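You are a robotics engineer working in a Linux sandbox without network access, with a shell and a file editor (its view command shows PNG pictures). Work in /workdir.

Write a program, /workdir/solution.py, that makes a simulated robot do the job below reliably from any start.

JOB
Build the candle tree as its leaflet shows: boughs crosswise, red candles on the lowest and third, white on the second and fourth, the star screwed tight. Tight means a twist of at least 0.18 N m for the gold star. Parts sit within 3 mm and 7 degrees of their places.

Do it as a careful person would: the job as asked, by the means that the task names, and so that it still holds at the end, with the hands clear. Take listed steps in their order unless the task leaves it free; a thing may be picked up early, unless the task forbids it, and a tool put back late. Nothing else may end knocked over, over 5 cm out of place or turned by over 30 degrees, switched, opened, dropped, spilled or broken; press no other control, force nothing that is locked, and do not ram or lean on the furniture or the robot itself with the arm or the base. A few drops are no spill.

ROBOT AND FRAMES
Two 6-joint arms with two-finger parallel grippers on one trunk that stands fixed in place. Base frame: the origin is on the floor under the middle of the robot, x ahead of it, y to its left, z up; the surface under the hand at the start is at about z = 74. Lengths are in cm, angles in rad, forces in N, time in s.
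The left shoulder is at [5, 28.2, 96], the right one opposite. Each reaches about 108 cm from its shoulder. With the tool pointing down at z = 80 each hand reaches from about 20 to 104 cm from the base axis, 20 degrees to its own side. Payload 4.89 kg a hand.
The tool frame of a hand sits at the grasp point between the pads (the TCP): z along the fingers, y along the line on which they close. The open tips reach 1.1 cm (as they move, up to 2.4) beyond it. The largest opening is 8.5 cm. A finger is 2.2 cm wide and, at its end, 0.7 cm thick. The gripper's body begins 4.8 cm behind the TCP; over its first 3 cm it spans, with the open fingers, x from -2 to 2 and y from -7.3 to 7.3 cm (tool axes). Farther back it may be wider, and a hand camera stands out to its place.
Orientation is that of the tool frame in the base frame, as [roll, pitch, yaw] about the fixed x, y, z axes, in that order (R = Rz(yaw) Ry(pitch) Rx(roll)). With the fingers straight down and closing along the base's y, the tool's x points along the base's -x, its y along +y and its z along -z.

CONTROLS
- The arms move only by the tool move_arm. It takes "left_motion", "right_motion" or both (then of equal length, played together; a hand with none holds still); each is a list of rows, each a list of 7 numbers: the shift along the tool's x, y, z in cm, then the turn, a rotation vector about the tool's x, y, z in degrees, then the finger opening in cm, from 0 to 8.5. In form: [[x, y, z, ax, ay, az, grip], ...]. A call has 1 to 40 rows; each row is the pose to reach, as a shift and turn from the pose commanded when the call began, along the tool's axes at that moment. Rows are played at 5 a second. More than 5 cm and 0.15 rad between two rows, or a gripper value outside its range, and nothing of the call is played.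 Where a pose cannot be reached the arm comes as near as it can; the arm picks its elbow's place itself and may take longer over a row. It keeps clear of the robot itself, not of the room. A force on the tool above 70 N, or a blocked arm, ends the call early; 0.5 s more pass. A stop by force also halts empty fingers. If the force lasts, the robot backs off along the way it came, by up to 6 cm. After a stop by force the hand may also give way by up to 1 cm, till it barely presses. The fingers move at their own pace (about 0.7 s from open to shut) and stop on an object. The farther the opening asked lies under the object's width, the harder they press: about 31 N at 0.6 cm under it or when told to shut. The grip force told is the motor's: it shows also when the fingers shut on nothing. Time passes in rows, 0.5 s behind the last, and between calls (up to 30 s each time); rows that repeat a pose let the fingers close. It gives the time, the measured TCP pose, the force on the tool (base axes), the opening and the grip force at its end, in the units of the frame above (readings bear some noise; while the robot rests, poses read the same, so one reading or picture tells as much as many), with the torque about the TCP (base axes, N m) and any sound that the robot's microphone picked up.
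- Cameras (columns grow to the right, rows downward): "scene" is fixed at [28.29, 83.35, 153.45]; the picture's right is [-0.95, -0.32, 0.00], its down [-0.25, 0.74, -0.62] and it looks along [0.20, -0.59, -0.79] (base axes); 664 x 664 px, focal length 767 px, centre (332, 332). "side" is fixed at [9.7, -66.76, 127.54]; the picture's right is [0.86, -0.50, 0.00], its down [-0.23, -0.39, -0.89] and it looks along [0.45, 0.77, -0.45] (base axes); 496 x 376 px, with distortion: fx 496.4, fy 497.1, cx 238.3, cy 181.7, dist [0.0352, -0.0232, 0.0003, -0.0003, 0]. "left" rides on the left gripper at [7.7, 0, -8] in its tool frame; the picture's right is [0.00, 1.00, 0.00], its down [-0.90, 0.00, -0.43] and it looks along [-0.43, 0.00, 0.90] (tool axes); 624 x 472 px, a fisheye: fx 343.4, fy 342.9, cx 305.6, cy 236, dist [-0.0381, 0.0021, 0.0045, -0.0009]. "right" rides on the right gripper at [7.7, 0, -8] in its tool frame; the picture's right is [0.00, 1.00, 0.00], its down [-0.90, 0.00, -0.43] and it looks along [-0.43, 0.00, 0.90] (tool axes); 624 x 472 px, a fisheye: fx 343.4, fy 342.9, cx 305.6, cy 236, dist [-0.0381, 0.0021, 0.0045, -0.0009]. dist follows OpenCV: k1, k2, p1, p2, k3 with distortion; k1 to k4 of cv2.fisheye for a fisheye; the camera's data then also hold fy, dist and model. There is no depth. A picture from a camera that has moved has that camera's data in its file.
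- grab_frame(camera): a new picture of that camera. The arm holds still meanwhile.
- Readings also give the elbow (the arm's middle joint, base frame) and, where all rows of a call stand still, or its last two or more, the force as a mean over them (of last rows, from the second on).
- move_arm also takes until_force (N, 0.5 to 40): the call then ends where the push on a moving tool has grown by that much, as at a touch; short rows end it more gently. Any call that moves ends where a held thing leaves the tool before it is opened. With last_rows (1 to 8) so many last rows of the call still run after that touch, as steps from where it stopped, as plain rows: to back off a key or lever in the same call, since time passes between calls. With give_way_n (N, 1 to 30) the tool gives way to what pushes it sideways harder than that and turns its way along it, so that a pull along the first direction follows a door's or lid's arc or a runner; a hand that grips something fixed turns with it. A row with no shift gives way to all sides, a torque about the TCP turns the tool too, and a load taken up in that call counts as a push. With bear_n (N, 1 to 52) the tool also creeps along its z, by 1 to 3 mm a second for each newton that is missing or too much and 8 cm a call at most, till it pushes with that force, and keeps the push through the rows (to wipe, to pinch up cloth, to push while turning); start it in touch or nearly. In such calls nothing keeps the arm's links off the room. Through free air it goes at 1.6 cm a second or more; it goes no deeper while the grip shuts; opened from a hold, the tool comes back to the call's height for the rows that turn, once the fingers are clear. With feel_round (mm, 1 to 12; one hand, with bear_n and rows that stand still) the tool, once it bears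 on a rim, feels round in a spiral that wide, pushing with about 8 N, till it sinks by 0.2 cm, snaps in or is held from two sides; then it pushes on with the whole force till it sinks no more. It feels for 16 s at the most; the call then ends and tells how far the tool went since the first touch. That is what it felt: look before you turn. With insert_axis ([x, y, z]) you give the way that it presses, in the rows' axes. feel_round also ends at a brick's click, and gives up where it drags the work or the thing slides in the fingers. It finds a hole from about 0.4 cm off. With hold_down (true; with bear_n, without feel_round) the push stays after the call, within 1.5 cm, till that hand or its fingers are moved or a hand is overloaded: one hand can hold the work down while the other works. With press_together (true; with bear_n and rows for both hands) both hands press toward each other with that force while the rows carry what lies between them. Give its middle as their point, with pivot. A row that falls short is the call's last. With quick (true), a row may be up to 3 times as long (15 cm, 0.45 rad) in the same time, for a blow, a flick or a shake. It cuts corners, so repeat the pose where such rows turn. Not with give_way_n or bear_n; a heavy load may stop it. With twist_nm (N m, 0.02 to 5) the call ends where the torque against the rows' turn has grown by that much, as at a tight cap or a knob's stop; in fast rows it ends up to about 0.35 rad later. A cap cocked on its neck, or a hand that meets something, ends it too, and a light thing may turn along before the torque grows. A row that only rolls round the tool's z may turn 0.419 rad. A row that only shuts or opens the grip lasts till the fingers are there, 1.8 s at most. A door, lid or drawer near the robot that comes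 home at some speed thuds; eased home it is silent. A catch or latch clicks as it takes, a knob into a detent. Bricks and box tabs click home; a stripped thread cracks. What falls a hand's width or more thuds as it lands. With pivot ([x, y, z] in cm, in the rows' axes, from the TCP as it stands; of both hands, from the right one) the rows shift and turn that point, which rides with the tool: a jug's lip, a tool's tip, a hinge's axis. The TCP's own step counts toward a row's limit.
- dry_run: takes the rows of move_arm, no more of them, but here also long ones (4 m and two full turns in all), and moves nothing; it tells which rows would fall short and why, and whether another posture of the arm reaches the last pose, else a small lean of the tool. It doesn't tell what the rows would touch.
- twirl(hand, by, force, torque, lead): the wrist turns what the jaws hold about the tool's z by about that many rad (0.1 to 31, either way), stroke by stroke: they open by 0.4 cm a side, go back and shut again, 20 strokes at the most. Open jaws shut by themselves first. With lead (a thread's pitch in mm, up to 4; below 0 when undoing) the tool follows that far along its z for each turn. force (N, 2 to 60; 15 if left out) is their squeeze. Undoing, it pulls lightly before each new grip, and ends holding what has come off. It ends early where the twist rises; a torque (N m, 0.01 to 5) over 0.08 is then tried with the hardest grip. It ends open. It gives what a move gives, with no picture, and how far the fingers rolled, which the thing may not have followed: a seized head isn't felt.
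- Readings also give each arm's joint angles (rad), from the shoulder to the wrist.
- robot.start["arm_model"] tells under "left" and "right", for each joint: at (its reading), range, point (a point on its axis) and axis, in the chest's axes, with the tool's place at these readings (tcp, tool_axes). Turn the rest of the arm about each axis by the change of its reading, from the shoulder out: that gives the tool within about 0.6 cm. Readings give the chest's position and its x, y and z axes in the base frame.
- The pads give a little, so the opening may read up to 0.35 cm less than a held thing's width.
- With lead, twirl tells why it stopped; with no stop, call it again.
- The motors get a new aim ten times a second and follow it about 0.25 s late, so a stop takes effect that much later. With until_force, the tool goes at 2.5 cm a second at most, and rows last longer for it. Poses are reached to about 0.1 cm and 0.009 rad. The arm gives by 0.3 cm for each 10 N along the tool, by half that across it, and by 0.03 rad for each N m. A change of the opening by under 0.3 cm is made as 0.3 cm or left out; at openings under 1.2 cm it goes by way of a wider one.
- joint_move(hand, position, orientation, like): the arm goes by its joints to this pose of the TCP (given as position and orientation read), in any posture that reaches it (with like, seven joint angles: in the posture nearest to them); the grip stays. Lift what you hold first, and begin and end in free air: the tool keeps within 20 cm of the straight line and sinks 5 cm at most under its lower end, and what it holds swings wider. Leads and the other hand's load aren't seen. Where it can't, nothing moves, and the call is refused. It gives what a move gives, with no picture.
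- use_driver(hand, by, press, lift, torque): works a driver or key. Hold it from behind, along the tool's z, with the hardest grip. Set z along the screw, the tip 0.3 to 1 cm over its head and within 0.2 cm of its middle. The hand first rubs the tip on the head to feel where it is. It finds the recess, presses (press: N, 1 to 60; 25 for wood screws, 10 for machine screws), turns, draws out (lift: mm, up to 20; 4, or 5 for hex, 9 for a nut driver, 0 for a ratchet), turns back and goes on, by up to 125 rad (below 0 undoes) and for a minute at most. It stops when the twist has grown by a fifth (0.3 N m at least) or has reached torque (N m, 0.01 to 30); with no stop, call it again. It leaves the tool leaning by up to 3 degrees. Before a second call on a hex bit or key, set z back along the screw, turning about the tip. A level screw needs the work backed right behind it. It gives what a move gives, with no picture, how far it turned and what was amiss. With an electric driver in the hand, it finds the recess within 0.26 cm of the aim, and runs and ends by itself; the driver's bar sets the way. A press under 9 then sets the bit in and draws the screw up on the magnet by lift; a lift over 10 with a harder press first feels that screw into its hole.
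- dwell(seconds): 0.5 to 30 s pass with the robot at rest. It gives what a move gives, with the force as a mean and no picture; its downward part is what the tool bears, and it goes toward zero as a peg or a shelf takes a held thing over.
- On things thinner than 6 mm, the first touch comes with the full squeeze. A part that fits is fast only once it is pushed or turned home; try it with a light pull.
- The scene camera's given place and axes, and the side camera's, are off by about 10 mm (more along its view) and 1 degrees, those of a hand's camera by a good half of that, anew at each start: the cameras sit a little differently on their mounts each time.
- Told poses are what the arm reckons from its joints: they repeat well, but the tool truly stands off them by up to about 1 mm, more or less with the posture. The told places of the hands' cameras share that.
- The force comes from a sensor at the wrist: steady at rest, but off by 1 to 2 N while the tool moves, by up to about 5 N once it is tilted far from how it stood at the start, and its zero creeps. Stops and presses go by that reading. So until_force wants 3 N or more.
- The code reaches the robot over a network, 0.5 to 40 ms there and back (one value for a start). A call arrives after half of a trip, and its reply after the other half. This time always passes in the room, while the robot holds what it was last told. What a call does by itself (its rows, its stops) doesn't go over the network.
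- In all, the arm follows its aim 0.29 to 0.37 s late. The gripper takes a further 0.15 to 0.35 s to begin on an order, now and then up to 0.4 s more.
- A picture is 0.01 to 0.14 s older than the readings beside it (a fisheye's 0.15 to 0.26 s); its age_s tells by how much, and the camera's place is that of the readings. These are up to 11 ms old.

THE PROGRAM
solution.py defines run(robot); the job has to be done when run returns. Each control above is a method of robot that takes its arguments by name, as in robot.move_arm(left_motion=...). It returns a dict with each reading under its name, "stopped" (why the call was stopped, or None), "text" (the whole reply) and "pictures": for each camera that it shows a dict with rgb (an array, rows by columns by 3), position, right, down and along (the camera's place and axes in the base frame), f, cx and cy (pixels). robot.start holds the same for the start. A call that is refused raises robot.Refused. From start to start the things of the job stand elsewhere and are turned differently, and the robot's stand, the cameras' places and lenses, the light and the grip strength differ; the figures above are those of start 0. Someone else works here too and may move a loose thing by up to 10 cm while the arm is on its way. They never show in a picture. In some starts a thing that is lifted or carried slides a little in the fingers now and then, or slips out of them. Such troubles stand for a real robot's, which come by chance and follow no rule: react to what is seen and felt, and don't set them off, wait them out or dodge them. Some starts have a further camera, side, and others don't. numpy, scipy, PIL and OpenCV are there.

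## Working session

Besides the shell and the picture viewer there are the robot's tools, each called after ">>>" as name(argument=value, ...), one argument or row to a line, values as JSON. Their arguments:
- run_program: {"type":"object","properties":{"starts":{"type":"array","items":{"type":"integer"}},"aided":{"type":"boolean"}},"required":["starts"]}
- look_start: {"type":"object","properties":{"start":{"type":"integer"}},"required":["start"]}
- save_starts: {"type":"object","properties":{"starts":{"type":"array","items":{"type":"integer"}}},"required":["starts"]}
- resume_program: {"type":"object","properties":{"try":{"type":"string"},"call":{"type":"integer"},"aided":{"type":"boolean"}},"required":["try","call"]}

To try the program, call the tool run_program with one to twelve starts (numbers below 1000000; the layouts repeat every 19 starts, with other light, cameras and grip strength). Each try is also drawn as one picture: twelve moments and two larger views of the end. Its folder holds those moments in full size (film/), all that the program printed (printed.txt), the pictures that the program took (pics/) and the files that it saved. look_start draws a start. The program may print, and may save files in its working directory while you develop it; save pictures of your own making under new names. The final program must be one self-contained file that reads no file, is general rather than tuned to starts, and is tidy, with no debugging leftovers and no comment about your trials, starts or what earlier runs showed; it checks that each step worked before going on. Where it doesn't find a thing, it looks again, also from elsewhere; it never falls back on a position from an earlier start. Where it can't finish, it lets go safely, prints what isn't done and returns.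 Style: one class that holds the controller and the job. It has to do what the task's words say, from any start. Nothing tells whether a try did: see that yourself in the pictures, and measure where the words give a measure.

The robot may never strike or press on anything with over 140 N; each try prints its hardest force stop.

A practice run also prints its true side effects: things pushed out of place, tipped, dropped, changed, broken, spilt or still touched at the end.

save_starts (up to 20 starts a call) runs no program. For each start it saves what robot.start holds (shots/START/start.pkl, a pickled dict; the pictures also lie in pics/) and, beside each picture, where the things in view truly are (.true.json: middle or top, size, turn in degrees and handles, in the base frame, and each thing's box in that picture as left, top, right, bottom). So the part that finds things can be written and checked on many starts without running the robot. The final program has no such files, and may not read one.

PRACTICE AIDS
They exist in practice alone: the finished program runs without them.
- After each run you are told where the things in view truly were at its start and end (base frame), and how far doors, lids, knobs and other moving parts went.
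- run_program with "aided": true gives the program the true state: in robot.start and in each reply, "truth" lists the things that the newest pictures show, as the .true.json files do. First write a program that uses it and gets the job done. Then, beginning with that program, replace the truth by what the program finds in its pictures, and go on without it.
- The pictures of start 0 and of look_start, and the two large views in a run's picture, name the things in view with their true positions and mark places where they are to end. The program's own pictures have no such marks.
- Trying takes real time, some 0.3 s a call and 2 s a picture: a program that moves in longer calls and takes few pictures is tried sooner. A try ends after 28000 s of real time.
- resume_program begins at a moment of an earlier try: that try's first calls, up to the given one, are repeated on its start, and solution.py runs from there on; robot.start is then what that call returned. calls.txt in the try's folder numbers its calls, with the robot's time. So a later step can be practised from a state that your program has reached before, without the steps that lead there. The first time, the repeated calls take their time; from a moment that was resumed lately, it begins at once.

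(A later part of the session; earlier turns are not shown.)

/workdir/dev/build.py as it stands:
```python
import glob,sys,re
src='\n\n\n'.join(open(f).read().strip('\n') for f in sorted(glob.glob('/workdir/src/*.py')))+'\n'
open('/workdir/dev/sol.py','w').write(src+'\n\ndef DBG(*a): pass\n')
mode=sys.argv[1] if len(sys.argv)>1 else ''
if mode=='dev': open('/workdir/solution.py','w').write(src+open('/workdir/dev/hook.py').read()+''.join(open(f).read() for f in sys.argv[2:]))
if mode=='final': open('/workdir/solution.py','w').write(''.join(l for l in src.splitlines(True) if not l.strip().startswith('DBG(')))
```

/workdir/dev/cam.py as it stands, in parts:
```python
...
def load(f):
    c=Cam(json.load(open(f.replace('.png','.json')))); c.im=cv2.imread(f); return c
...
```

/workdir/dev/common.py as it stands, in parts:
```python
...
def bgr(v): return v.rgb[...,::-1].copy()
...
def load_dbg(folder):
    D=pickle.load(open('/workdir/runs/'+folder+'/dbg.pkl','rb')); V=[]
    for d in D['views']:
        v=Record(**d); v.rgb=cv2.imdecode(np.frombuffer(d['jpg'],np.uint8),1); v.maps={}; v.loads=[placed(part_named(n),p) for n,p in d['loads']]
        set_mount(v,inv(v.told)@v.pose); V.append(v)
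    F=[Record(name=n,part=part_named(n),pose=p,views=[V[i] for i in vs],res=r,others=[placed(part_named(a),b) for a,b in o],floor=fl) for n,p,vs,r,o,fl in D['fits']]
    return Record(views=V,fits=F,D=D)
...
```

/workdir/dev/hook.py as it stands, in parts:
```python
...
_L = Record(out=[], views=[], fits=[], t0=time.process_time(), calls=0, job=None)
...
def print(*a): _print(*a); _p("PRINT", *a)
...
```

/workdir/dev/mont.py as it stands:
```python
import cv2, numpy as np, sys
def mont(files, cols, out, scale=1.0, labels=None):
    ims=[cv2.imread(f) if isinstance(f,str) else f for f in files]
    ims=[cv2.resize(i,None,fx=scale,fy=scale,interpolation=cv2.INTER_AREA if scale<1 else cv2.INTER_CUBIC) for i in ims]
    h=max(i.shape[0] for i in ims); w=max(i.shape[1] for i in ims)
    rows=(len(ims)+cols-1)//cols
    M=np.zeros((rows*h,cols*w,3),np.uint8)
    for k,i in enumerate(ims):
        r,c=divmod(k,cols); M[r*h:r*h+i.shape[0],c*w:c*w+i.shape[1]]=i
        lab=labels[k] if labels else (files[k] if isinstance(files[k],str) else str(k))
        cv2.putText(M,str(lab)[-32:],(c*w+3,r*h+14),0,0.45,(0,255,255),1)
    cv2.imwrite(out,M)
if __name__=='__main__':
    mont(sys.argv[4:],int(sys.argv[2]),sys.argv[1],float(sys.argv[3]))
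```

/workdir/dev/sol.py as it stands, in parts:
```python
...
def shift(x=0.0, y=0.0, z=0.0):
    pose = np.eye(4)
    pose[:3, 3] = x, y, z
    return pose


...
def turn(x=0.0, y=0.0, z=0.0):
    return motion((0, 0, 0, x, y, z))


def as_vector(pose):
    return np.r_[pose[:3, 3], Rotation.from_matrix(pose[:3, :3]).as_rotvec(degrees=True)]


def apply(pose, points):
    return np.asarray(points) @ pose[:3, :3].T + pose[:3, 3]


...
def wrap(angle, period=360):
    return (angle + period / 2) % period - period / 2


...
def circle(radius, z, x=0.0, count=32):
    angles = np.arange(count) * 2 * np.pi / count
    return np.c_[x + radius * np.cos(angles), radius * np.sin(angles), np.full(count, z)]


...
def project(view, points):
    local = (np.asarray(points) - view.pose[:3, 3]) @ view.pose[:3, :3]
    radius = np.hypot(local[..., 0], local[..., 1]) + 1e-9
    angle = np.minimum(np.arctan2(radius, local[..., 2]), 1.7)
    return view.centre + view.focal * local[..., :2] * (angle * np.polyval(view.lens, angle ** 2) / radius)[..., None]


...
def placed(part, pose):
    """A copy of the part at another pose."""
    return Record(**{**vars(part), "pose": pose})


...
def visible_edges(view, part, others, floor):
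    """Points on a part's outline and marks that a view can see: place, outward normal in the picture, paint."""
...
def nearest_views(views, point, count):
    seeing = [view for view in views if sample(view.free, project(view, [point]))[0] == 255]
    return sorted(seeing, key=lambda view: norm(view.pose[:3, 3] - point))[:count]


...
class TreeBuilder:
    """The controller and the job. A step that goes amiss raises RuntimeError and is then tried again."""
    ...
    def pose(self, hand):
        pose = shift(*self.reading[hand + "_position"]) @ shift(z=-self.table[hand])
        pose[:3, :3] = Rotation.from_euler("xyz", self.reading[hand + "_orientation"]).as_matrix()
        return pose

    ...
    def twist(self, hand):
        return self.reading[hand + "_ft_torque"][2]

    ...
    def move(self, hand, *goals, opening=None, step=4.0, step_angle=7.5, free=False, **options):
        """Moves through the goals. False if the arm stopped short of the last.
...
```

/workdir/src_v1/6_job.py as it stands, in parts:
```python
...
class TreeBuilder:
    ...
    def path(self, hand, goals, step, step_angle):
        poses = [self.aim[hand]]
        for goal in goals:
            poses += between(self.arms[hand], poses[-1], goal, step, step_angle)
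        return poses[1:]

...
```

View /workdir/runs/019_start10/film.png

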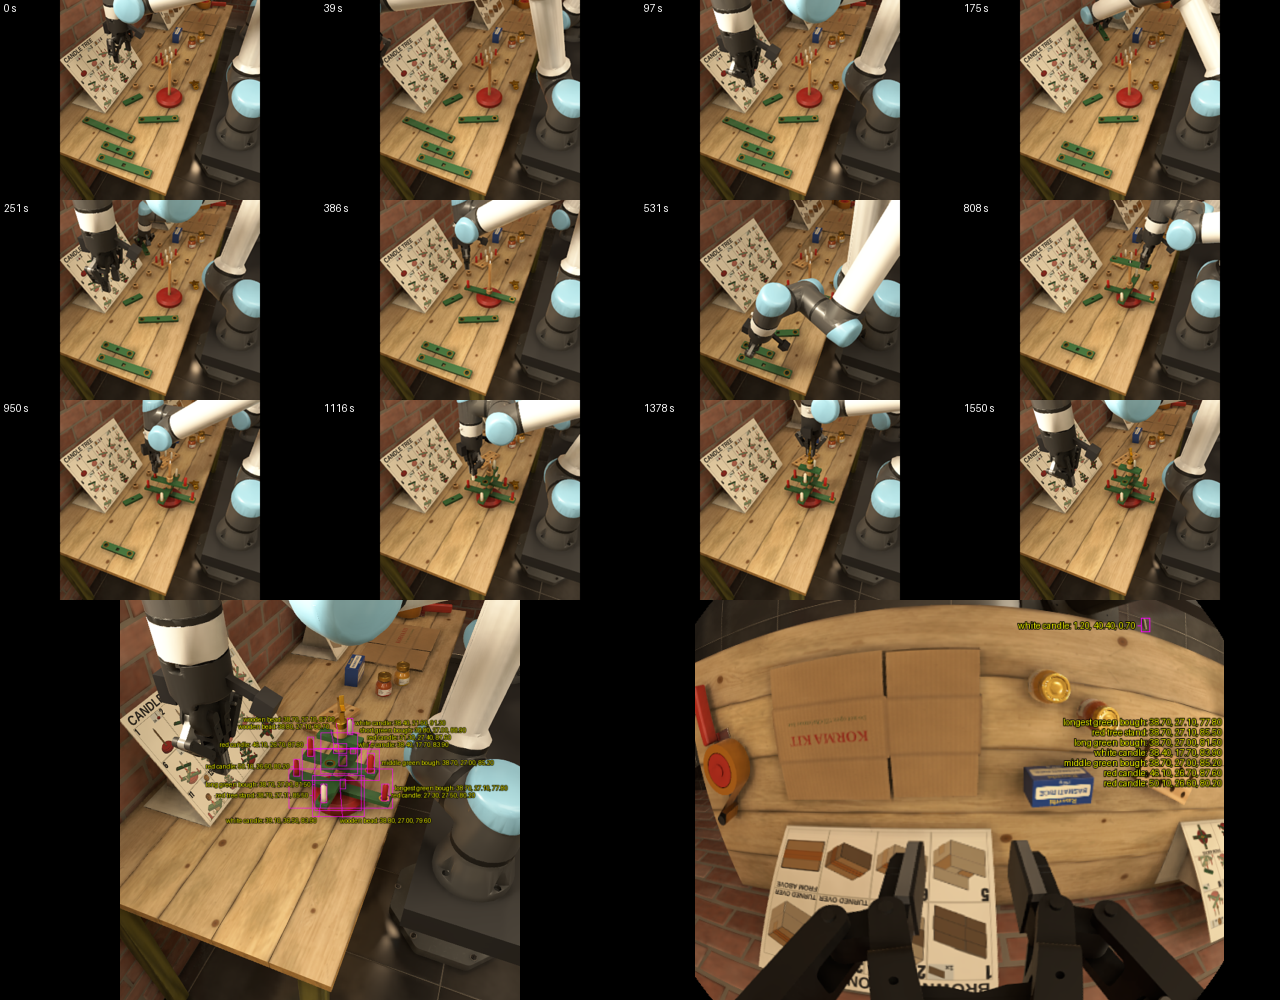

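```bash
cd /workdir && f=runs/019_start10/log.txt; n=$(grep -n "^HEARD" $f | head -1 | cut -d: -f1); sed -n "$((n-30)),$((n+6))p" $f | cut -c1-200; echo; grep -nE "^planted|^sits white|^ADDED|^seated|^held" $f | tail -24 | cut -c1-200; ls runs/019_start10/film
```

```text
    mv l t1362 [38.68 26.99 27.62] e [-0.01 -0.05  0.04  0.26  0.11  0.08] F [2.0, 0.3, -0.2] w 0.99 
    mv l t1369 [38.68 26.99 27.62] e [ 0.07  0.06  0.1  -0.09 -0.11 -0.01] F [3.2, 1.9, 5.0] w 0.99 
stroke 4 [38.74 27.06 27.52] 90.01 [3.2 1.9 5. ] 0.03 None
    mv l t1372 [38.68 26.99 27.62] e [ 0.07  0.06  0.1  -0.09 -0.11 -0.01] F [0.2, 0.5, 0.0] w 8.03 
  twist -0.03 [ 0.01 -0.05] (array([-0.09, -0.04,  0.05]), 178.0, 0)
    mv l t1375 [38.73 27.01 27.62] e [-0.01  0.04  0.36 -0.21 -0.11  0.14] F [0.4, 0.4, 0.4] w 8.03 
    mv l t1376 [38.73 27.01 27.62] e [-0.03  0.06  0.06 -0.21 -0.06  0.2 ] F [0.4, 0.3, -0.1] w 8.03 
    mv l t1378 [38.73 27.01 27.62] e [-0.03 -0.01  0.06 -0.09 -0.06  0.2 ] F [2.1, 0.3, 0.2] w 0.99 
    mv l t1385 [38.73 27.01 27.62] e [-0.02  0.    0.1  -0.09 -0.23 -0.07] F [-1.0, 1.2, 8.0] w 0.99 
stroke 5 [38.73 26.99 27.52] 90.07 [-1.   1.2  8. ] 0.04 None
    mv l t1387 [38.73 27.01 27.62] e [-0.02 -0.01  0.1  -0.09 -0.23 -0.07] F [0.0, 0.6, 0.0] w 8.00 
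  twist -0.03 [-0.   -0.04] (array([-0.09, -0.04,  0.05]), 178.0, 0)
    mv l t1390 [38.71 27.02 27.62] e [ 0.04 -0.01  0.37  0.09 -0.   -0.03] F [0.1, 0.2, 0.1] w 8.00 
    mv l t1391 [38.71 27.02 27.62] e [ 0.02 -0.01  0.05  0.09  0.    0.08] F [0.3, 0.5, -0.1] w 8.00 
    mv l t1393 [38.71 27.02 27.62] e [ 0.02 -0.01  0.05  0.09  0.    0.08] F [0.4, 0.5, 0.0] w 0.99 
    mv l t1400 [38.71 27.02 27.62] e [ 0.02  0.01  0.13 -0.03 -0.23 -0.18] F [-0.6, 0.8, 7.6] w 0.99 
stroke 6 [38.72 27.04 27.49] 90.18 [-0.6  0.8  7.6] 0.04 None
    mv l t1403 [38.71 27.02 27.62] e [ 0.02 -0.    0.13 -0.03 -0.23 -0.18] F [0.5, 0.0, 0.1] w 8.00 
  twist -0.03 [-0.02 -0.03] (array([-0.09, -0.04,  0.05]), 178.0, 0)
    mv l t1406 [38.7  27.03 27.62] e [-0.   -0.05  0.38 -0.09 -0.23 -0.03] F [0.5, 0.8, 0.2] w 8.00 
    mv l t1407 [38.7  27.03 27.62] e [ 0.02  0.04  0.01 -0.03 -0.23  0.08] F [0.5, 0.3, 0.1] w 8.00 
    mv l t1409 [38.7  27.03 27.62] e [ 0.02 -0.04 -0.01  0.09  0.23  0.08] F [3.0, 0.5, 0.2] w 0.99 
    mv l t1416 [38.7  27.03 27.62] e [-0.01  0.05  0.04  0.21 -0.   -0.07] F [-0.2, 0.2, 8.0] w 0.99 
stroke 7 [38.75 27.02 27.58] 90.07 [-0.2  0.2  8. ] 0.03 None
    mv l t1418 [38.7  27.03 27.62] e [-0.01  0.02  0.07  0.21 -0.   -0.01] F [0.8, -0.1, 0.1] w 8.03 
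  twist -0.02 [-0.03 -0.03] (array([-0.09, -0.04,  0.05]), 178.0, 0)
    mv l t1422 [38.68 27.03 27.62] e [-0.05  0.01  0.34  0.03  0.11 -0.03] F [0.6, 0.1, -0.1] w 8.03 
    mv l t1423 [38.68 27.03 27.62] e [-0.03  0.02  0.01  0.09  0.11  0.08] F [0.5, 0.1, 0.0] w 8.03 
    mv l t1425 [38.68 27.03 27.62] e [-0.02 -0.05  0.03  0.09  0.11  0.08] F [3.1, 0.1, 0.0] w 0.99 
    mv l t1431 [38.68 27.03 27.62] e [ -0.07   0.05   0.05  -0.2   -0.24 -43.33] F [1.5, 1.2, 0.9] w 0.99 stopped in row 25 (left hand): the torqu heard: thud, thud
HEARD heard: thud, thud
stroke 8 [38.73 26.96 27.57] 133.33 [1.5 1.2 0.9] -0.22 stopped in row 25 (left hand): the torque grew by the amount asked; the commanded pose is now the measured one
    mv l t1433 [38.69 27.01 27.61] e [-0.05 -0.01  0.05 -0.07 -0.21 -1.03] F [0.4, 0.1, 0.1] w 8.03 
  twist 0.23 [-0.01 -0.01] (array([ 0.01, -0.04,  0.05]), 178.0, 0)
    mv l t1434 [38.7  27.05 27.61] e [-0.08 -0.04  0.05 -0.09 -0.29 -0.8 ] F [0.3, 0.1, 0.0] w 8.03 
    mv l t1435 [38.7  27.05 27.62] e [ 0.02  0.01  0.08 -0.09 -0.29 -0.29] F [0.0, 0.0, -0.2] w 8.03 
    mv l t1437 [38.7  27.05 27.62] e [ 0.01 -0.01  0.08 -0.02 -0.29 -0.29] F [-0.6, -0.8, -0.1] w 0.99 

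1025:seated True 0.07 [-0.2 -0.1  1.2]
1031:ADDED bead (array([-0.02, -0.03,  0.05]), -76.0, 0) stand (array([-0.12, -0.03,  0.05]), 178.0, 0) t 1045 cpu 97
1060:held [-0.01  0.04  0.    0.04  0.1   0.  ] 0.62 true (array([ 0.02,  0.14, -0.02]), 146.0, 1)
1068:planted [0. 0. 0.] [ 0.02 -0.05  0.15  0.01 -0.22  0.92] [0, 0, 0, 0]
1075:sits white candle [ 0.01 -0.    0.1  -0.01  0.34  0.12] 0.78 0.00
1076:ADDED white candle (array([-0.06,  0.19, -0.  ]), 144.0, 0) stand (array([-0.08,  0.07,  0.05]), 178.0, 0) t 1086 cpu 99
1105:held [-0.01  0.03  0.11  0.01  0.28  0.  ] 0.68 true (array([-0.06, -0.03,  0.02]), 130.0, 0)
1113:planted [0. 0. 0.] [ 0.03 -0.04  0.24 -0.38  0.16  0.13] [0, 0, 0, 0]
1120:sits white candle [ 0.01 -0.01  0.13 -0.4   0.98 -0.01] 0.68 0.00
1121:ADDED white candle (array([-0.1 , -0.1 , -0.02]), 132.0, 0) stand (array([-0.07, -0.05,  0.05]), 178.0, 0) t 1130 cpu 100
1144:held [-0.03  0.02 -0.14  0.    1.41 -0.04] 0.76 true None
1157:seated True -0.17 [-0.1  0.1  1.2]
1163:ADDED 10 cm bough None stand (array([-0.08, -0.05,  0.05]), 178.0, 0) t 1176 cpu 101
1186:held [ 0.04  0.05  0.   -0.01 -0.39 -0.  ] 0.92 true None
1197:seated True -0.06 [-0.3  0.3  0.8]
1203:ADDED bead None stand (array([-0.09, -0.04,  0.05]), 178.0, 0) t 1214 cpu 103
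1224:held [ 0.01  0.03 -0.01 -0.   -1.05 -0.  ] 0.95 true None
1246:held [-0.03 -0.07 -0.05 -0.94  0.03 -0.  ] 0.86 true None
1254:ADDED star None stand (array([-0.08, -0.06,  0.05]), 178.0, 0) t 1292 cpu 105
1376:sits white candle [ 0.    0.02  0.08 -0.42  0.22 -0.04] 0.87 0.00
1378:sits white candle [ 0.    0.02  0.14 -0.41 -0.53 -0.04] 0.75 0.00
1384:sits white candle [-0.   -0.01  0.18 -0.07 -0.05 -0.12] 0.88 0.00
1386:sits white candle [-0.02 -0.09 -0.51  6.8  -1.7  -0.03] 0.21 0.00
1402:sits white candle [ 0.   -0.01 -0.17  0.31 -0.12 -0.01] 0.16 0.00
00_0s.png
01_39s.png
02_97s.png
03_175s.png
04_251s.png
05_386s.png
06_531s.png
07_808s.png
08_950s.png
09_1116s.png
10_1378s.png
11_1550s.png
```

```bash
cd /workdir && grep -E " 14[123][0-9]\." runs/019_start10/calls.txt | tr '\n' ';'; f=runs/019_start10/log.txt; grep -E "^stroke|twist" $f | cut -c1-150; python - <<'E'
import sys; sys.path.insert(0,'/workdir/dev')
from common import *
D=load_dbg('019_start10')
for v in D.views:
    T=[(t['centre'],t['tilt']) for t in v.truth or [] if 'white' in t['name'] and (t['centre'][2]>90 or t['centre'][2]<60)]
    if T: print(v.number,T)
E
```

```text
808 1415.9 s move_arm;809 1418.5 s move_arm;810 1421.8 s move_arm;811 1422.7 s move_arm;812 1424.7 s move_arm;813 1430.9 s move_arm;814 1433.0 s move_arm;815 1434.0 s move_arm;816 1434.9 s move_arm;817 1437.0 s move_arm;818 1438.3 s move_arm;stroke 0 [38.74 27.02 27.59] 90.13 [-0.6  0.1  7.8] 0.05 None
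  twist -0.03 [-0.03 -0.  ] (array([-0.09, -0.04,  0.05]), 178.0, 0)
stroke 1 [38.73 27.04 27.55] 90.13 [ 1.7 -1.6  5.3] 0.04 None
  twist -0.04 [-0.01 -0.03] (array([-0.09, -0.04,  0.05]), 178.0, 0)
stroke 2 [38.74 27.   27.55] 90.13 [-1.   0.4  7.8] 0.04 None
  twist -0.04 [-0.03 -0.03] (array([-0.09, -0.04,  0.05]), 178.0, 0)
stroke 3 [38.74 26.99 27.55] 90.07 [ 0.7 -2.4  4.9] 0.04 None
  twist -0.02 [-0.03 -0.07] (array([-0.09, -0.04,  0.05]), 178.0, 0)
stroke 4 [38.74 27.06 27.52] 90.01 [3.2 1.9 5. ] 0.03 None
  twist -0.03 [ 0.01 -0.05] (array([-0.09, -0.04,  0.05]), 178.0, 0)
stroke 5 [38.73 26.99 27.52] 90.07 [-1.   1.2  8. ] 0.04 None
  twist -0.03 [-0.   -0.04] (array([-0.09, -0.04,  0.05]), 178.0, 0)
stroke 6 [38.72 27.04 27.49] 90.18 [-0.6  0.8  7.6] 0.04 None
  twist -0.03 [-0.02 -0.03] (array([-0.09, -0.04,  0.05]), 178.0, 0)
stroke 7 [38.75 27.02 27.58] 90.07 [-0.2  0.2  8. ] 0.03 None
  twist -0.02 [-0.03 -0.03] (array([-0.09, -0.04,  0.05]), 178.0, 0)
stroke 8 [38.73 26.96 27.57] 133.33 [1.5 1.2 0.9] -0.22 stopped in row 25 (left hand): the torque grew by the amount asked; the commanded pose is now 
  twist 0.23 [-0.01 -0.01] (array([ 0.01, -0.04,  0.05]), 178.0, 0)
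stroke 9 [38.69 27.05 27.53] 123.99 [0.2 0.3 0.6] -0.22 stopped in row 3 (left hand): the torque grew by the amount asked; the commanded pose is now t
  twist 0.23 [-0.02 -0.01] (array([ 0.01, -0.04,  0.05]), 178.0, 0)
stroke 10 [38.69 27.05 27.58] 121.18 [0.6 0.7 0.8] -0.24 stopped in row 3 (left hand): the torque grew by the amount asked; the commanded pose is now 
  twist 0.25 [-0.02 -0.  ] (array([ 0.01, -0.04,  0.05]), 178.0, 0)
stroke 11 [38.7  27.04 27.58] 119.40 [0.5 0.2 1. ] -0.26 stopped in row 3 (left hand): the torque grew by the amount asked; the commanded pose is now 
  twist 0.26 [-0.02  0.  ] (array([ 0.01, -0.04,  0.05]), 178.0, 0)
126 [([39.2, 22.8, 96.3], 0)]
127 [([38.5, 21.6, 93.7], 1)]
128 [([38.5, 21.6, 91.5], 1)]
129 [([38.5, 21.6, 91.3], 0)]
130 [([38.5, 21.6, 91.3], 0)]
131 [([38.5, 21.6, 91.3], 0)]
132 [([42.2, 37.7, 96.4], 0), ([38.5, 21.6, 91.3], 0)]
133 [([39.1, 32.5, 93.8], 0), ([38.5, 21.6, 91.3], 0)]
134 [([39.1, 32.5, 91.5], 0), ([38.5, 21.6, 91.3], 0)]
135 [([39.1, 32.5, 91.3], 0), ([38.5, 21.6, 91.3], 0)]
136 [([39.1, 32.5, 91.3], 0), ([38.5, 21.6, 91.3], 0)]
137 [([39.1, 32.5, 91.3], 0), ([38.5, 21.6, 91.3], 0)]
138 [([39.1, 32.5, 91.3], 0), ([38.5, 21.6, 91.3], 0)]
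139 [([39.1, 32.5, 91.3], 0), ([38.5, 21.6, 91.3], 0)]
140 [([39.1, 32.5, 91.3], 0), ([38.5, 21.6, 91.3], 0)]
141 [([39.1, 32.5, 91.3], 0), ([38.5, 21.6, 91.3], 0)]
142 [([39.1, 32.5, 91.3], 0), ([38.5, 21.6, 91.3], 0)]
143 [([39.1, 32.5, 91.3], 0), ([38.5, 21.6, 91.3], 0)]
144 [([39.1, 32.5, 91.3], 0), ([38.5, 21.6, 91.3], 0)]
145 [([39.1, 32.5, 91.3], 0), ([38.5, 21.6, 91.3], 0)]
146 [([39.1, 32.5, 91.3], 0), ([38.5, 21.6, 91.3], 0)]
147 [([39.1, 32.5, 91.3], 0), ([38.5, 21.6, 91.3], 0)]
148 [([39.1, 32.5, 91.3], 0), ([38.5, 21.6, 91.3], 0)]
149 [([39.1, 32.5, 91.3], 0), ([38.5, 21.6, 91.3], 0)]
150 [([39.1, 32.5, 91.3], 0), ([38.5, 21.6, 91.3], 0)]
151 [([39.1, 32.4, 91.3], 0), ([38.5, 21.6, 91.3], 0)]
152 [([1.2, 40.4, 0.7], 90), ([38.4, 21.6, 91.3], 0)]
153 [([1.2, 40.4, 0.7], 90), ([38.4, 21.6, 91.3], 0)]
154 [([1.2, 40.4, 0.7], 90), ([38.4, 21.6, 91.3], 0)]
155 [([1.2, 40.4, 0.7], 90), ([38.4, 21.6, 91.3], 0)]
156 [([1.2, 40.4, 0.7], 90), ([38.4, 21.6, 91.3], 0)]
157 [([1.2, 40.4, 0.7], 90), ([38.4, 21.6, 91.3], 0)]
158 [([1.2, 40.4, 0.7], 90), ([38.4, 21.6, 91.3], 0)]
159 [([1.2, 40.4, 0.7], 90), ([38.4, 21.6, 91.3], 0)]
160 [([1.2, 40.4, 0.7], 90), ([38.4, 21.6, 91.3], 0)]
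161 [([1.2, 40.4, 0.7], 90), ([38.4, 21.6, 91.3], 0)]
162 [([1.2, 40.4, 0.7], 90), ([38.4, 21.6, 91.3], 0)]
163 [([1.2, 40.4, 0.7], 90), ([38.4, 21.6, 91.3], 0)]
164 [([1.2, 40.4, 0.7], 90), ([38.4, 21.6, 91.3], 0)]
165 [([1.2, 40.4, 0.7], 90), ([38.4, 21.6, 91.3], 0)]
166 [([1.2, 40.4, 0.7], 90), ([38.4, 21.6, 91.3], 0)]
167 [([1.2, 40.4, 0.7], 90), ([38.4, 21.6, 91.3], 0)]
168 [([1.2, 40.4, 0.7], 90), ([38.4, 21.6, 91.3], 0)]
169 [([1.2, 40.4, 0.7], 90), ([38.4, 21.6, 91.3], 0)]
170 [([1.2, 40.4, 0.7], 90), ([38.4, 21.6, 91.3], 0)]
171 [([1.2, 40.4, 0.7], 90), ([38.4, 21.6, 91.3], 0)]
172 [([1.2, 40.4, 0.7], 90), ([38.4, 21.6, 91.3], 0)]
173 [([1.2, 40.4, 0.7], 90), ([38.4, 21.6, 91.3], 0)]
174 [([1.2, 40.4, 0.7], 90), ([38.4, 21.6, 91.3], 0)]
175 [([1.2, 40.4, 0.7], 90), ([38.4, 21.6, 91.3], 0)]
176 [([1.2, 40.4, 0.7], 90), ([38.4, 21.6, 91.3], 0)]
```

```bash
cd /workdir && cat > dev/x_thud.py <<'E'

def _build(self):
    h = "left"; _L.job = self
    self.opening[h] = 0
    T0 = self.aim[h]
    def tr(): return [(t["centre"], t["yaw"], t["tilt"]) for t in self.reading.get("truth", []) if ("white" in t["name"] and not 83 < t["centre"][2] < 85) or "short green" in t["name"] or "stand" in t["name"]]
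    self.reading = {**self.reading, **self.robot.grab_frame(camera="scene")}
    print(tr())
    self.move(h, T0 @ turn(z=170), step_angle=6, bear_n=7, twist_nm=0.24)
    print(self.reading["text"][-900:], tr())
    self.robot.grab_frame(camera="scene")
TreeBuilder.run = _build
E
python dev/build.py dev dev/x_thud.py
```

```text
(no output)
```

>>> resume_program(
  try="019_start10",
  call=812,
  aided=true,
)

```text
start 10: the program ran to its end; ended at 1431 s after 3 calls; force stops 0; side effects: tr star is still touched; picture: runs/020_start10/film.png
truly, at the start (base frame, cm): red tree stand middle [38.8, 27.1, 85.5], turned 178.0 degrees; longest green bough middle [57.3, 54.7, 74.6], turned -4.0 degrees; red candle middle [51.6, 2.9, 77.3], turned 73.0 degrees; red candle middle [54.6, -2.7, 77.3], turned 73.0 degrees; wooden bead middle [49.8, 23.3, 75.2], turned -102.0 degrees; long green bough middle [42.6, 67.3, 74.6], turned 2.0 degrees; white candle middle [49.0, -5.7, 77.3], turned 73.0 degrees; white candle middle [52.0, -11.3, 77.3], turned 73.0 degrees; wooden bead middle [39.7, 15.1, 75.2], turned 147.0 degrees; middle green bough middle [38.8, 41.7, 74.6], turned 24.0 degrees; red candle middle [47.7, -10.0, 77.3], turned 73.0 degrees; red candle middle [55.9, 1.6, 77.3], turned 73.0 degrees; wooden bead middle [61.2, -17.7, 75.2], turned 5.0 degrees; short green bough middle [48.1, 62.2, 74.6], turned -1.0 degrees; white candle middle [50.3, -1.4, 77.3], turned 73.0 degrees; white candle middle [53.3, -7.0, 77.3], turned 73.0 degrees
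truly, at the end (base frame, cm): red tree stand middle [38.7, 27.0, 85.5], turned 177.0 degrees; longest green bough middle [38.7, 27.0, 77.8], turned 177.0 degrees; red candle middle [50.0, 26.4, 80.2], turned 55.0 degrees; red candle middle [46.1, 26.6, 87.6], turned 85.0 degrees; wooden bead middle [38.7, 27.1, 90.7], turned -79.0 degrees; long green bough middle [38.7, 27.0, 81.5], turned 87.0 degrees; white candle middle [39.2, 32.4, 91.3], turned 130.0 degrees; white candle middle [38.2, 17.7, 83.9], turned 85.0 degrees; wooden bead middle [38.7, 27.0, 79.6], turned -142.0 degrees; middle green bough middle [38.7, 27.0, 85.2], turned -4.0 degrees; red candle middle [31.3, 27.5, 87.6], turned 86.0 degrees; red candle middle [27.2, 27.6, 80.2], turned -50.0 degrees; wooden bead middle [38.7, 27.0, 87.0], turned -50.0 degrees; short green bough middle [38.7, 27.0, 88.9], turned -95.0 degrees; white candle middle [39.2, 36.4, 83.9], turned 41.0 degrees; white candle middle [38.3, 21.6, 91.3], turned 143.0 degrees
[([38.8, 27.1, 85.5], 178.0, 0), ([39.1, 32.4, 91.3], 132.0, 0), ([38.8, 27.0, 88.9], -93.0, 0), ([38.5, 21.6, 91.3], 145.0, 0)]
clock: 1431.1
left_position: [38.67, 26.97, 101.56]
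left_orientation: [3.141, 0.005, 2.314]
left_ft_force: [0.9, 0.3, 0.2]
left_ft_torque: [-0.02, 0.07, -0.22]
left_width: 0.99
left_finger_force: 26.4
left_joint angles: [0.047, -0.351, 0.0, 2.185, 1.838, 1.567, -0.782]
left_elbow: [-8.61, 42.01, 135.9]
right_position: [44.05, -48.04, 111.93]
right_orientation: [-3.14, 0.0, -3.138]
right_ft_force: [-0.3, 2.0, 0.9]
right_ft_torque: [-0.26, -0.01, 0.01]
right_width: 3.87
right_finger_force: 0.1
right_joint angles: [-0.513, -0.312, 0.0, 1.892, 1.58, 1.571, -0.517]
right_elbow: [-5.12, -35.01, 136.4]
left joints allow a turn about the tool's z of: [2.269, -3.84]
chest position: [-0.0, -0.0, 95.99]
chest axes: [[1.0, 0.0, 0.0], [0.0, 1.0, 0.0], [0.0, 0.0, 1.0]]
stopped in row 25 (left hand): the torque grew by the amount asked; the commanded pose is now the measured one [([38.7, 27.0, 85.5], 177.0, 0), ([39.2, 32.4, 91.3], 130.0, 0), ([38.7, 27.0, 88.9], -95.0, 0), ([38.3, 21.6, 91.3], 143.0, 0)]
```

```bash
cd /workdir && cat > dev/x_thud.py <<'E'

def _build(self):
    h = "left"; _L.job = self
    self.opening[h] = 0
    T0 = self.aim[h]; rng = np.random.default_rng(1)
    def tr(): return np.array([t["yaw"] for t in self.reading.get("truth", []) if "candle" in t["name"] or "stand" in t["name"]])
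    self.reading = {**self.reading, **self.robot.grab_frame(camera="scene")}
    y0 = tr(); out = []
    for k in range(40):
        T = shift(*rng.normal(0, 0.04, 2)) @ T0
        self.move(h, T @ turn(z=60), step_angle=6)
        self.move(h, T @ turn(z=178), step_angle=6, bear_n=7, twist_nm=0.24)
        y = tr(); d = wrap(y - y0); y0 = y
        out.append(f"{as_vector(inv(T0) @ self.pose(h))[5]:.0f}/{-self.twist(h):.2f}/{d[0]:.0f}/{abs(d - d[0]).max():.0f}" + ("HEARD" if "heard" in self.reading["text"] else ""))
    print(*out)
TreeBuilder.run = _build
E
python dev/build.py dev dev/x_thud.py
```

```text
(no output)
```

>>> resume_program(
  try="019_start10",
  call=812,
  aided=true,
)

```text
start 10: the program ran to its end; ended at 1742 s after 81 calls; force stops 0; side effects: tr star is still touched; picture: runs/021_start10/film.png
truly, at the start (base frame, cm): red tree stand middle [38.8, 27.1, 85.5], turned 178.0 degrees; longest green bough middle [57.3, 54.7, 74.6], turned -4.0 degrees; red candle middle [51.6, 2.9, 77.3], turned 73.0 degrees; red candle middle [54.6, -2.7, 77.3], turned 73.0 degrees; wooden bead middle [49.8, 23.3, 75.2], turned -102.0 degrees; long green bough middle [42.6, 67.3, 74.6], turned 2.0 degrees; white candle middle [49.0, -5.7, 77.3], turned 73.0 degrees; white candle middle [52.0, -11.3, 77.3], turned 73.0 degrees; wooden bead middle [39.7, 15.1, 75.2], turned 147.0 degrees; middle green bough middle [38.8, 41.7, 74.6], turned 24.0 degrees; red candle middle [47.7, -10.0, 77.3], turned 73.0 degrees; red candle middle [55.9, 1.6, 77.3], turned 73.0 degrees; wooden bead middle [61.2, -17.7, 75.2], turned 5.0 degrees; short green bough middle [48.1, 62.2, 74.6], turned -1.0 degrees; white candle middle [50.3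, -1.4, 77.3], turned 73.0 degrees; white candle middle [53.3, -7.0, 77.3], turned 73.0 degrees
truly, at the end (base frame, cm): red tree stand middle [38.7, 27.0, 85.5], turned 178.0 degrees; longest green bough middle [38.7, 27.1, 77.8], turned 178.0 degrees; red candle middle [50.1, 26.7, 80.2], turned 56.0 degrees; red candle middle [46.1, 26.7, 87.6], turned 86.0 degrees; wooden bead middle [38.7, 27.1, 90.7], turned -78.0 degrees; long green bough middle [38.7, 27.0, 81.5], turned 88.0 degrees; white candle middle [39.1, 32.4, 91.3], turned 122.0 degrees; white candle middle [38.4, 17.7, 83.9], turned 87.0 degrees; wooden bead middle [38.8, 27.0, 79.6], turned -141.0 degrees; middle green bough middle [38.7, 27.0, 85.2], turned -3.0 degrees; red candle middle [31.3, 27.3, 87.6], turned 87.0 degrees; red candle middle [27.3, 27.4, 80.2], turned -49.0 degrees; wooden bead middle [38.7, 27.0, 87.0], turned -49.0 degrees; short green bough middle [38.8, 27.0, 88.9], turned -94.0 degrees; white candle middle [39.1, 36.4, 83.9], turned 42.0 degrees; white candle middle [38.4, 21.7, 91.3], turned 144.0 degrees
141/0.27/-1/1 134/0.22/0/0 136/0.21/0/0 135/0.21/0/0 135/0.21/0/1 135/0.21/0/8 134/0.20/0/0 138/0.24/0/0 133/0.19/0/0 134/0.21/0/0 136/0.22/0/0 136/0.23/-1/0 135/0.20/-1/0 140/0.23/0/0 134/0.21/0/1 138/0.21/1/1 138/0.22/-1/1 136/0.21/0/0 137/0.22/0/0 138/0.22/0/0 138/0.21/0/0 137/0.22/0/0 138/0.23/0/0 137/0.22/0/0 139/0.24/0/1 137/0.22/0/0 139/0.22/0/0 138/0.22/0/0 139/0.23/0/0 138/0.23/1/1 139/0.25/0/0 138/0.23/0/1 135/0.22/-1/1 135/0.21/1/0 136/0.22/0/1 142/0.26/-3/1 142/0.26/1/1 138/0.23/0/1 136/0.24/4/1 134/0.22/0/1
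```

```bash
cd /workdir && cat > /tmp/y.py <<'E'
import pickle,glob,numpy as np
for d in sorted(glob.glob('/workdir/runs/01[5679]_*')+glob.glob('/workdir/runs/011*')):
    try: V=pickle.load(open(d+'/dbg.pkl','rb'))['views']
    except Exception as e: print(d,e); continue
    last=[];ev=[]
    for v in V:
        for t in v['truth'] or []:
            if 'candle' not in t['name']: continue
            c=np.array(t['centre']); m=[l for l in last if np.abs(l[0]-c).max()<0.25 ]
            if m:
                l=m[0]; dy=(t['yaw']-l[1]+180)%360-180
                if abs(dy)>3 and l[3]>2: ev.append((l[2],v['number'],float(c[2]),dy))
                l[0],l[1],l[2]=c,t['yaw'],v['number']; l[3]+=1
            else: last.append([c,t['yaw'],v['number'],1])
    print(d[-12:],len(V),ev)
E
python /tmp/y.py
```

```text
s/011_start0 131 []
s/015_start1 310 []
s/015_start2 48 []
s/015_start3 103 []
s/015_start4 347 []
/016_start11 140 []
s/016_start2 153 []
s/016_start5 144 []
s/016_start9 145 []
/017_start11 114 []
/017_start15 139 []
/017_start16 144 []
s/017_start4 145 []
/019_start10 177 [(46, 49, 80.3, 61.0), (52, 55, 80.2, -135.0)]
/019_start12 146 []
/019_start13 138 []
s/019_start6 135 []
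s/019_start7 135 []
s/019_start8 177 []
```

```bash
cd /workdir && cat > dev/x_thud.py <<'E'

def _build(self):
    h = "left"; _L.job = self
    self.opening[h] = 0
    T0 = self.aim[h]; rng = np.random.default_rng(2)
    def tr(): return [t for t in self.reading.get("truth", []) if "candle" in t["name"] or "stand" in t["name"]]
    self.reading = {**self.reading, **self.robot.grab_frame(camera="scene")}
    S = Record(y=np.array([t["yaw"] for t in tr()]))
    def chk(tag):
        y = np.array([t["yaw"] for t in tr()]); d = wrap(y - S.y); S.y = y; d -= d[0]
        if abs(d).max() > 2 or "heard" in self.reading["text"]: print(tag, [(t["centre"], x) for t, x in zip(tr(), d) if abs(x) > 2], self.twist(h), "heard" in self.reading["text"])
    for k in range(120):
        T = shift(*rng.normal(0, 0.04, 2)) @ T0
        self.move(h, T @ turn(z=0), step_angle=6); chk(f"fback{k}")
        self.move(h, T @ turn(z=60), step_angle=6, bear_n=7, twist_nm=0.24); chk(f"free{k}")
    for k in range(240):
        T = shift(*rng.normal(0, 0.04, 2)) @ T0
        self.move(h, T @ turn(z=70), step_angle=6); chk(f"back{k}")
        if k == 0: print("twist at 70", self.twist(h))
        self.move(h, T @ turn(z=178), step_angle=6, bear_n=7, twist_nm=0.24); chk(f"tight{k}")
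TreeBuilder.run = _build
E
python dev/build.py dev dev/x_thud.py
```

```text
(no output)
```

>>> resume_program(
  try="019_start10",
  call=812,
  aided=true,
)

```text
start 10: the program ran to its end; ended at 3261 s after 721 calls; force stops 0; side effects: tr star is still touched; tr candle2b does not stay where it was left; tr candle2a does not stay where it was left; tr candle1b does not stay where it was left; tr candle3b does not stay where it was left; picture: runs/022_start10/film.png
truly, at the start (base frame, cm): red tree stand middle [38.8, 27.1, 85.5], turned 178.0 degrees; longest green bough middle [57.3, 54.7, 74.6], turned -4.0 degrees; red candle middle [51.6, 2.9, 77.3], turned 73.0 degrees; red candle middle [54.6, -2.7, 77.3], turned 73.0 degrees; wooden bead middle [49.8, 23.3, 75.2], turned -102.0 degrees; long green bough middle [42.6, 67.3, 74.6], turned 2.0 degrees; white candle middle [49.0, -5.7, 77.3], turned 73.0 degrees; white candle middle [52.0, -11.3, 77.3], turned 73.0 degrees; wooden bead middle [39.7, 15.1, 75.2], turned 147.0 degrees; middle green bough middle [38.8, 41.7, 74.6], turned 24.0 degrees; red candle middle [47.7, -10.0, 77.3], turned 73.0 degrees; red candle middle [55.9, 1.6, 77.3], turned 73.0 degrees; wooden bead middle [61.2, -17.7, 75.2], turned 5.0 degrees; short green bough middle [48.1, 62.2, 74.6], turned -1.0 degrees; white candle middle [50.3, -1.4, 77.3], turned 73.0 degrees; white candle middle [53.3, -7.0, 77.3], turned 73.0 degrees
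truly, at the end (base frame, cm): red tree stand middle [35.4, 28.6, 85.7], turned -79.0 degrees; longest green bough middle [35.4, 28.4, 78.0], turned -79.0 degrees; red candle middle [33.2, 39.6, 80.0], turned 167.0 degrees; red candle middle [33.8, 35.9, 87.5], turned -156.0 degrees; wooden bead middle [35.4, 28.7, 90.9], turned 28.0 degrees; long green bough middle [35.4, 28.5, 81.7], turned -168.0 degrees; white candle middle [30.2, 27.7, 91.5], turned -131.0 degrees; white candle middle [44.6, 30.6, 84.0], turned -174.0 degrees; wooden bead middle [35.4, 28.5, 79.8], turned -37.0 degrees; middle green bough middle [35.4, 28.6, 85.4], turned 102.0 degrees; red candle middle [37.0, 21.5, 88.0], turned -166.0 degrees; red candle middle [37.6, 17.3, 80.7], turned 61.0 degrees; wooden bead middle [35.4, 28.7, 87.2], turned 56.0 degrees; short green bough middle [35.4, 28.7, 89.1], turned 12.0 degrees; white candle middle [26.2, 26.6, 84.1], turned 147.0 degrees; white candle middle [40.7, 29.9, 91.4], turned -140.0 degrees
free28 [([38.3, 21.7, 91.3], -8.0)] 0.07 False
fback30 [([39.3, 32.5, 91.3], -7.0)] -0.03 False
free33 [([38.1, 21.7, 91.3], -5.0)] 0.06 False
free34 [([38.2, 21.7, 91.3], 4.0)] 0.05 False
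free101 [([46.1, 26.5, 87.6], 9.0), ([39.5, 32.6, 91.3], 4.0), ([38.0, 17.8, 83.9], -4.0), ([37.7, 22.2, 91.5], -21.0)] 0.07 False
fback102 [([38.2, 17.8, 83.9], -3.0)] -0.03 False
twist at 70 0.08
back175 [([30.0, 25.4, 91.3], -3.0)] 0.01 False
```

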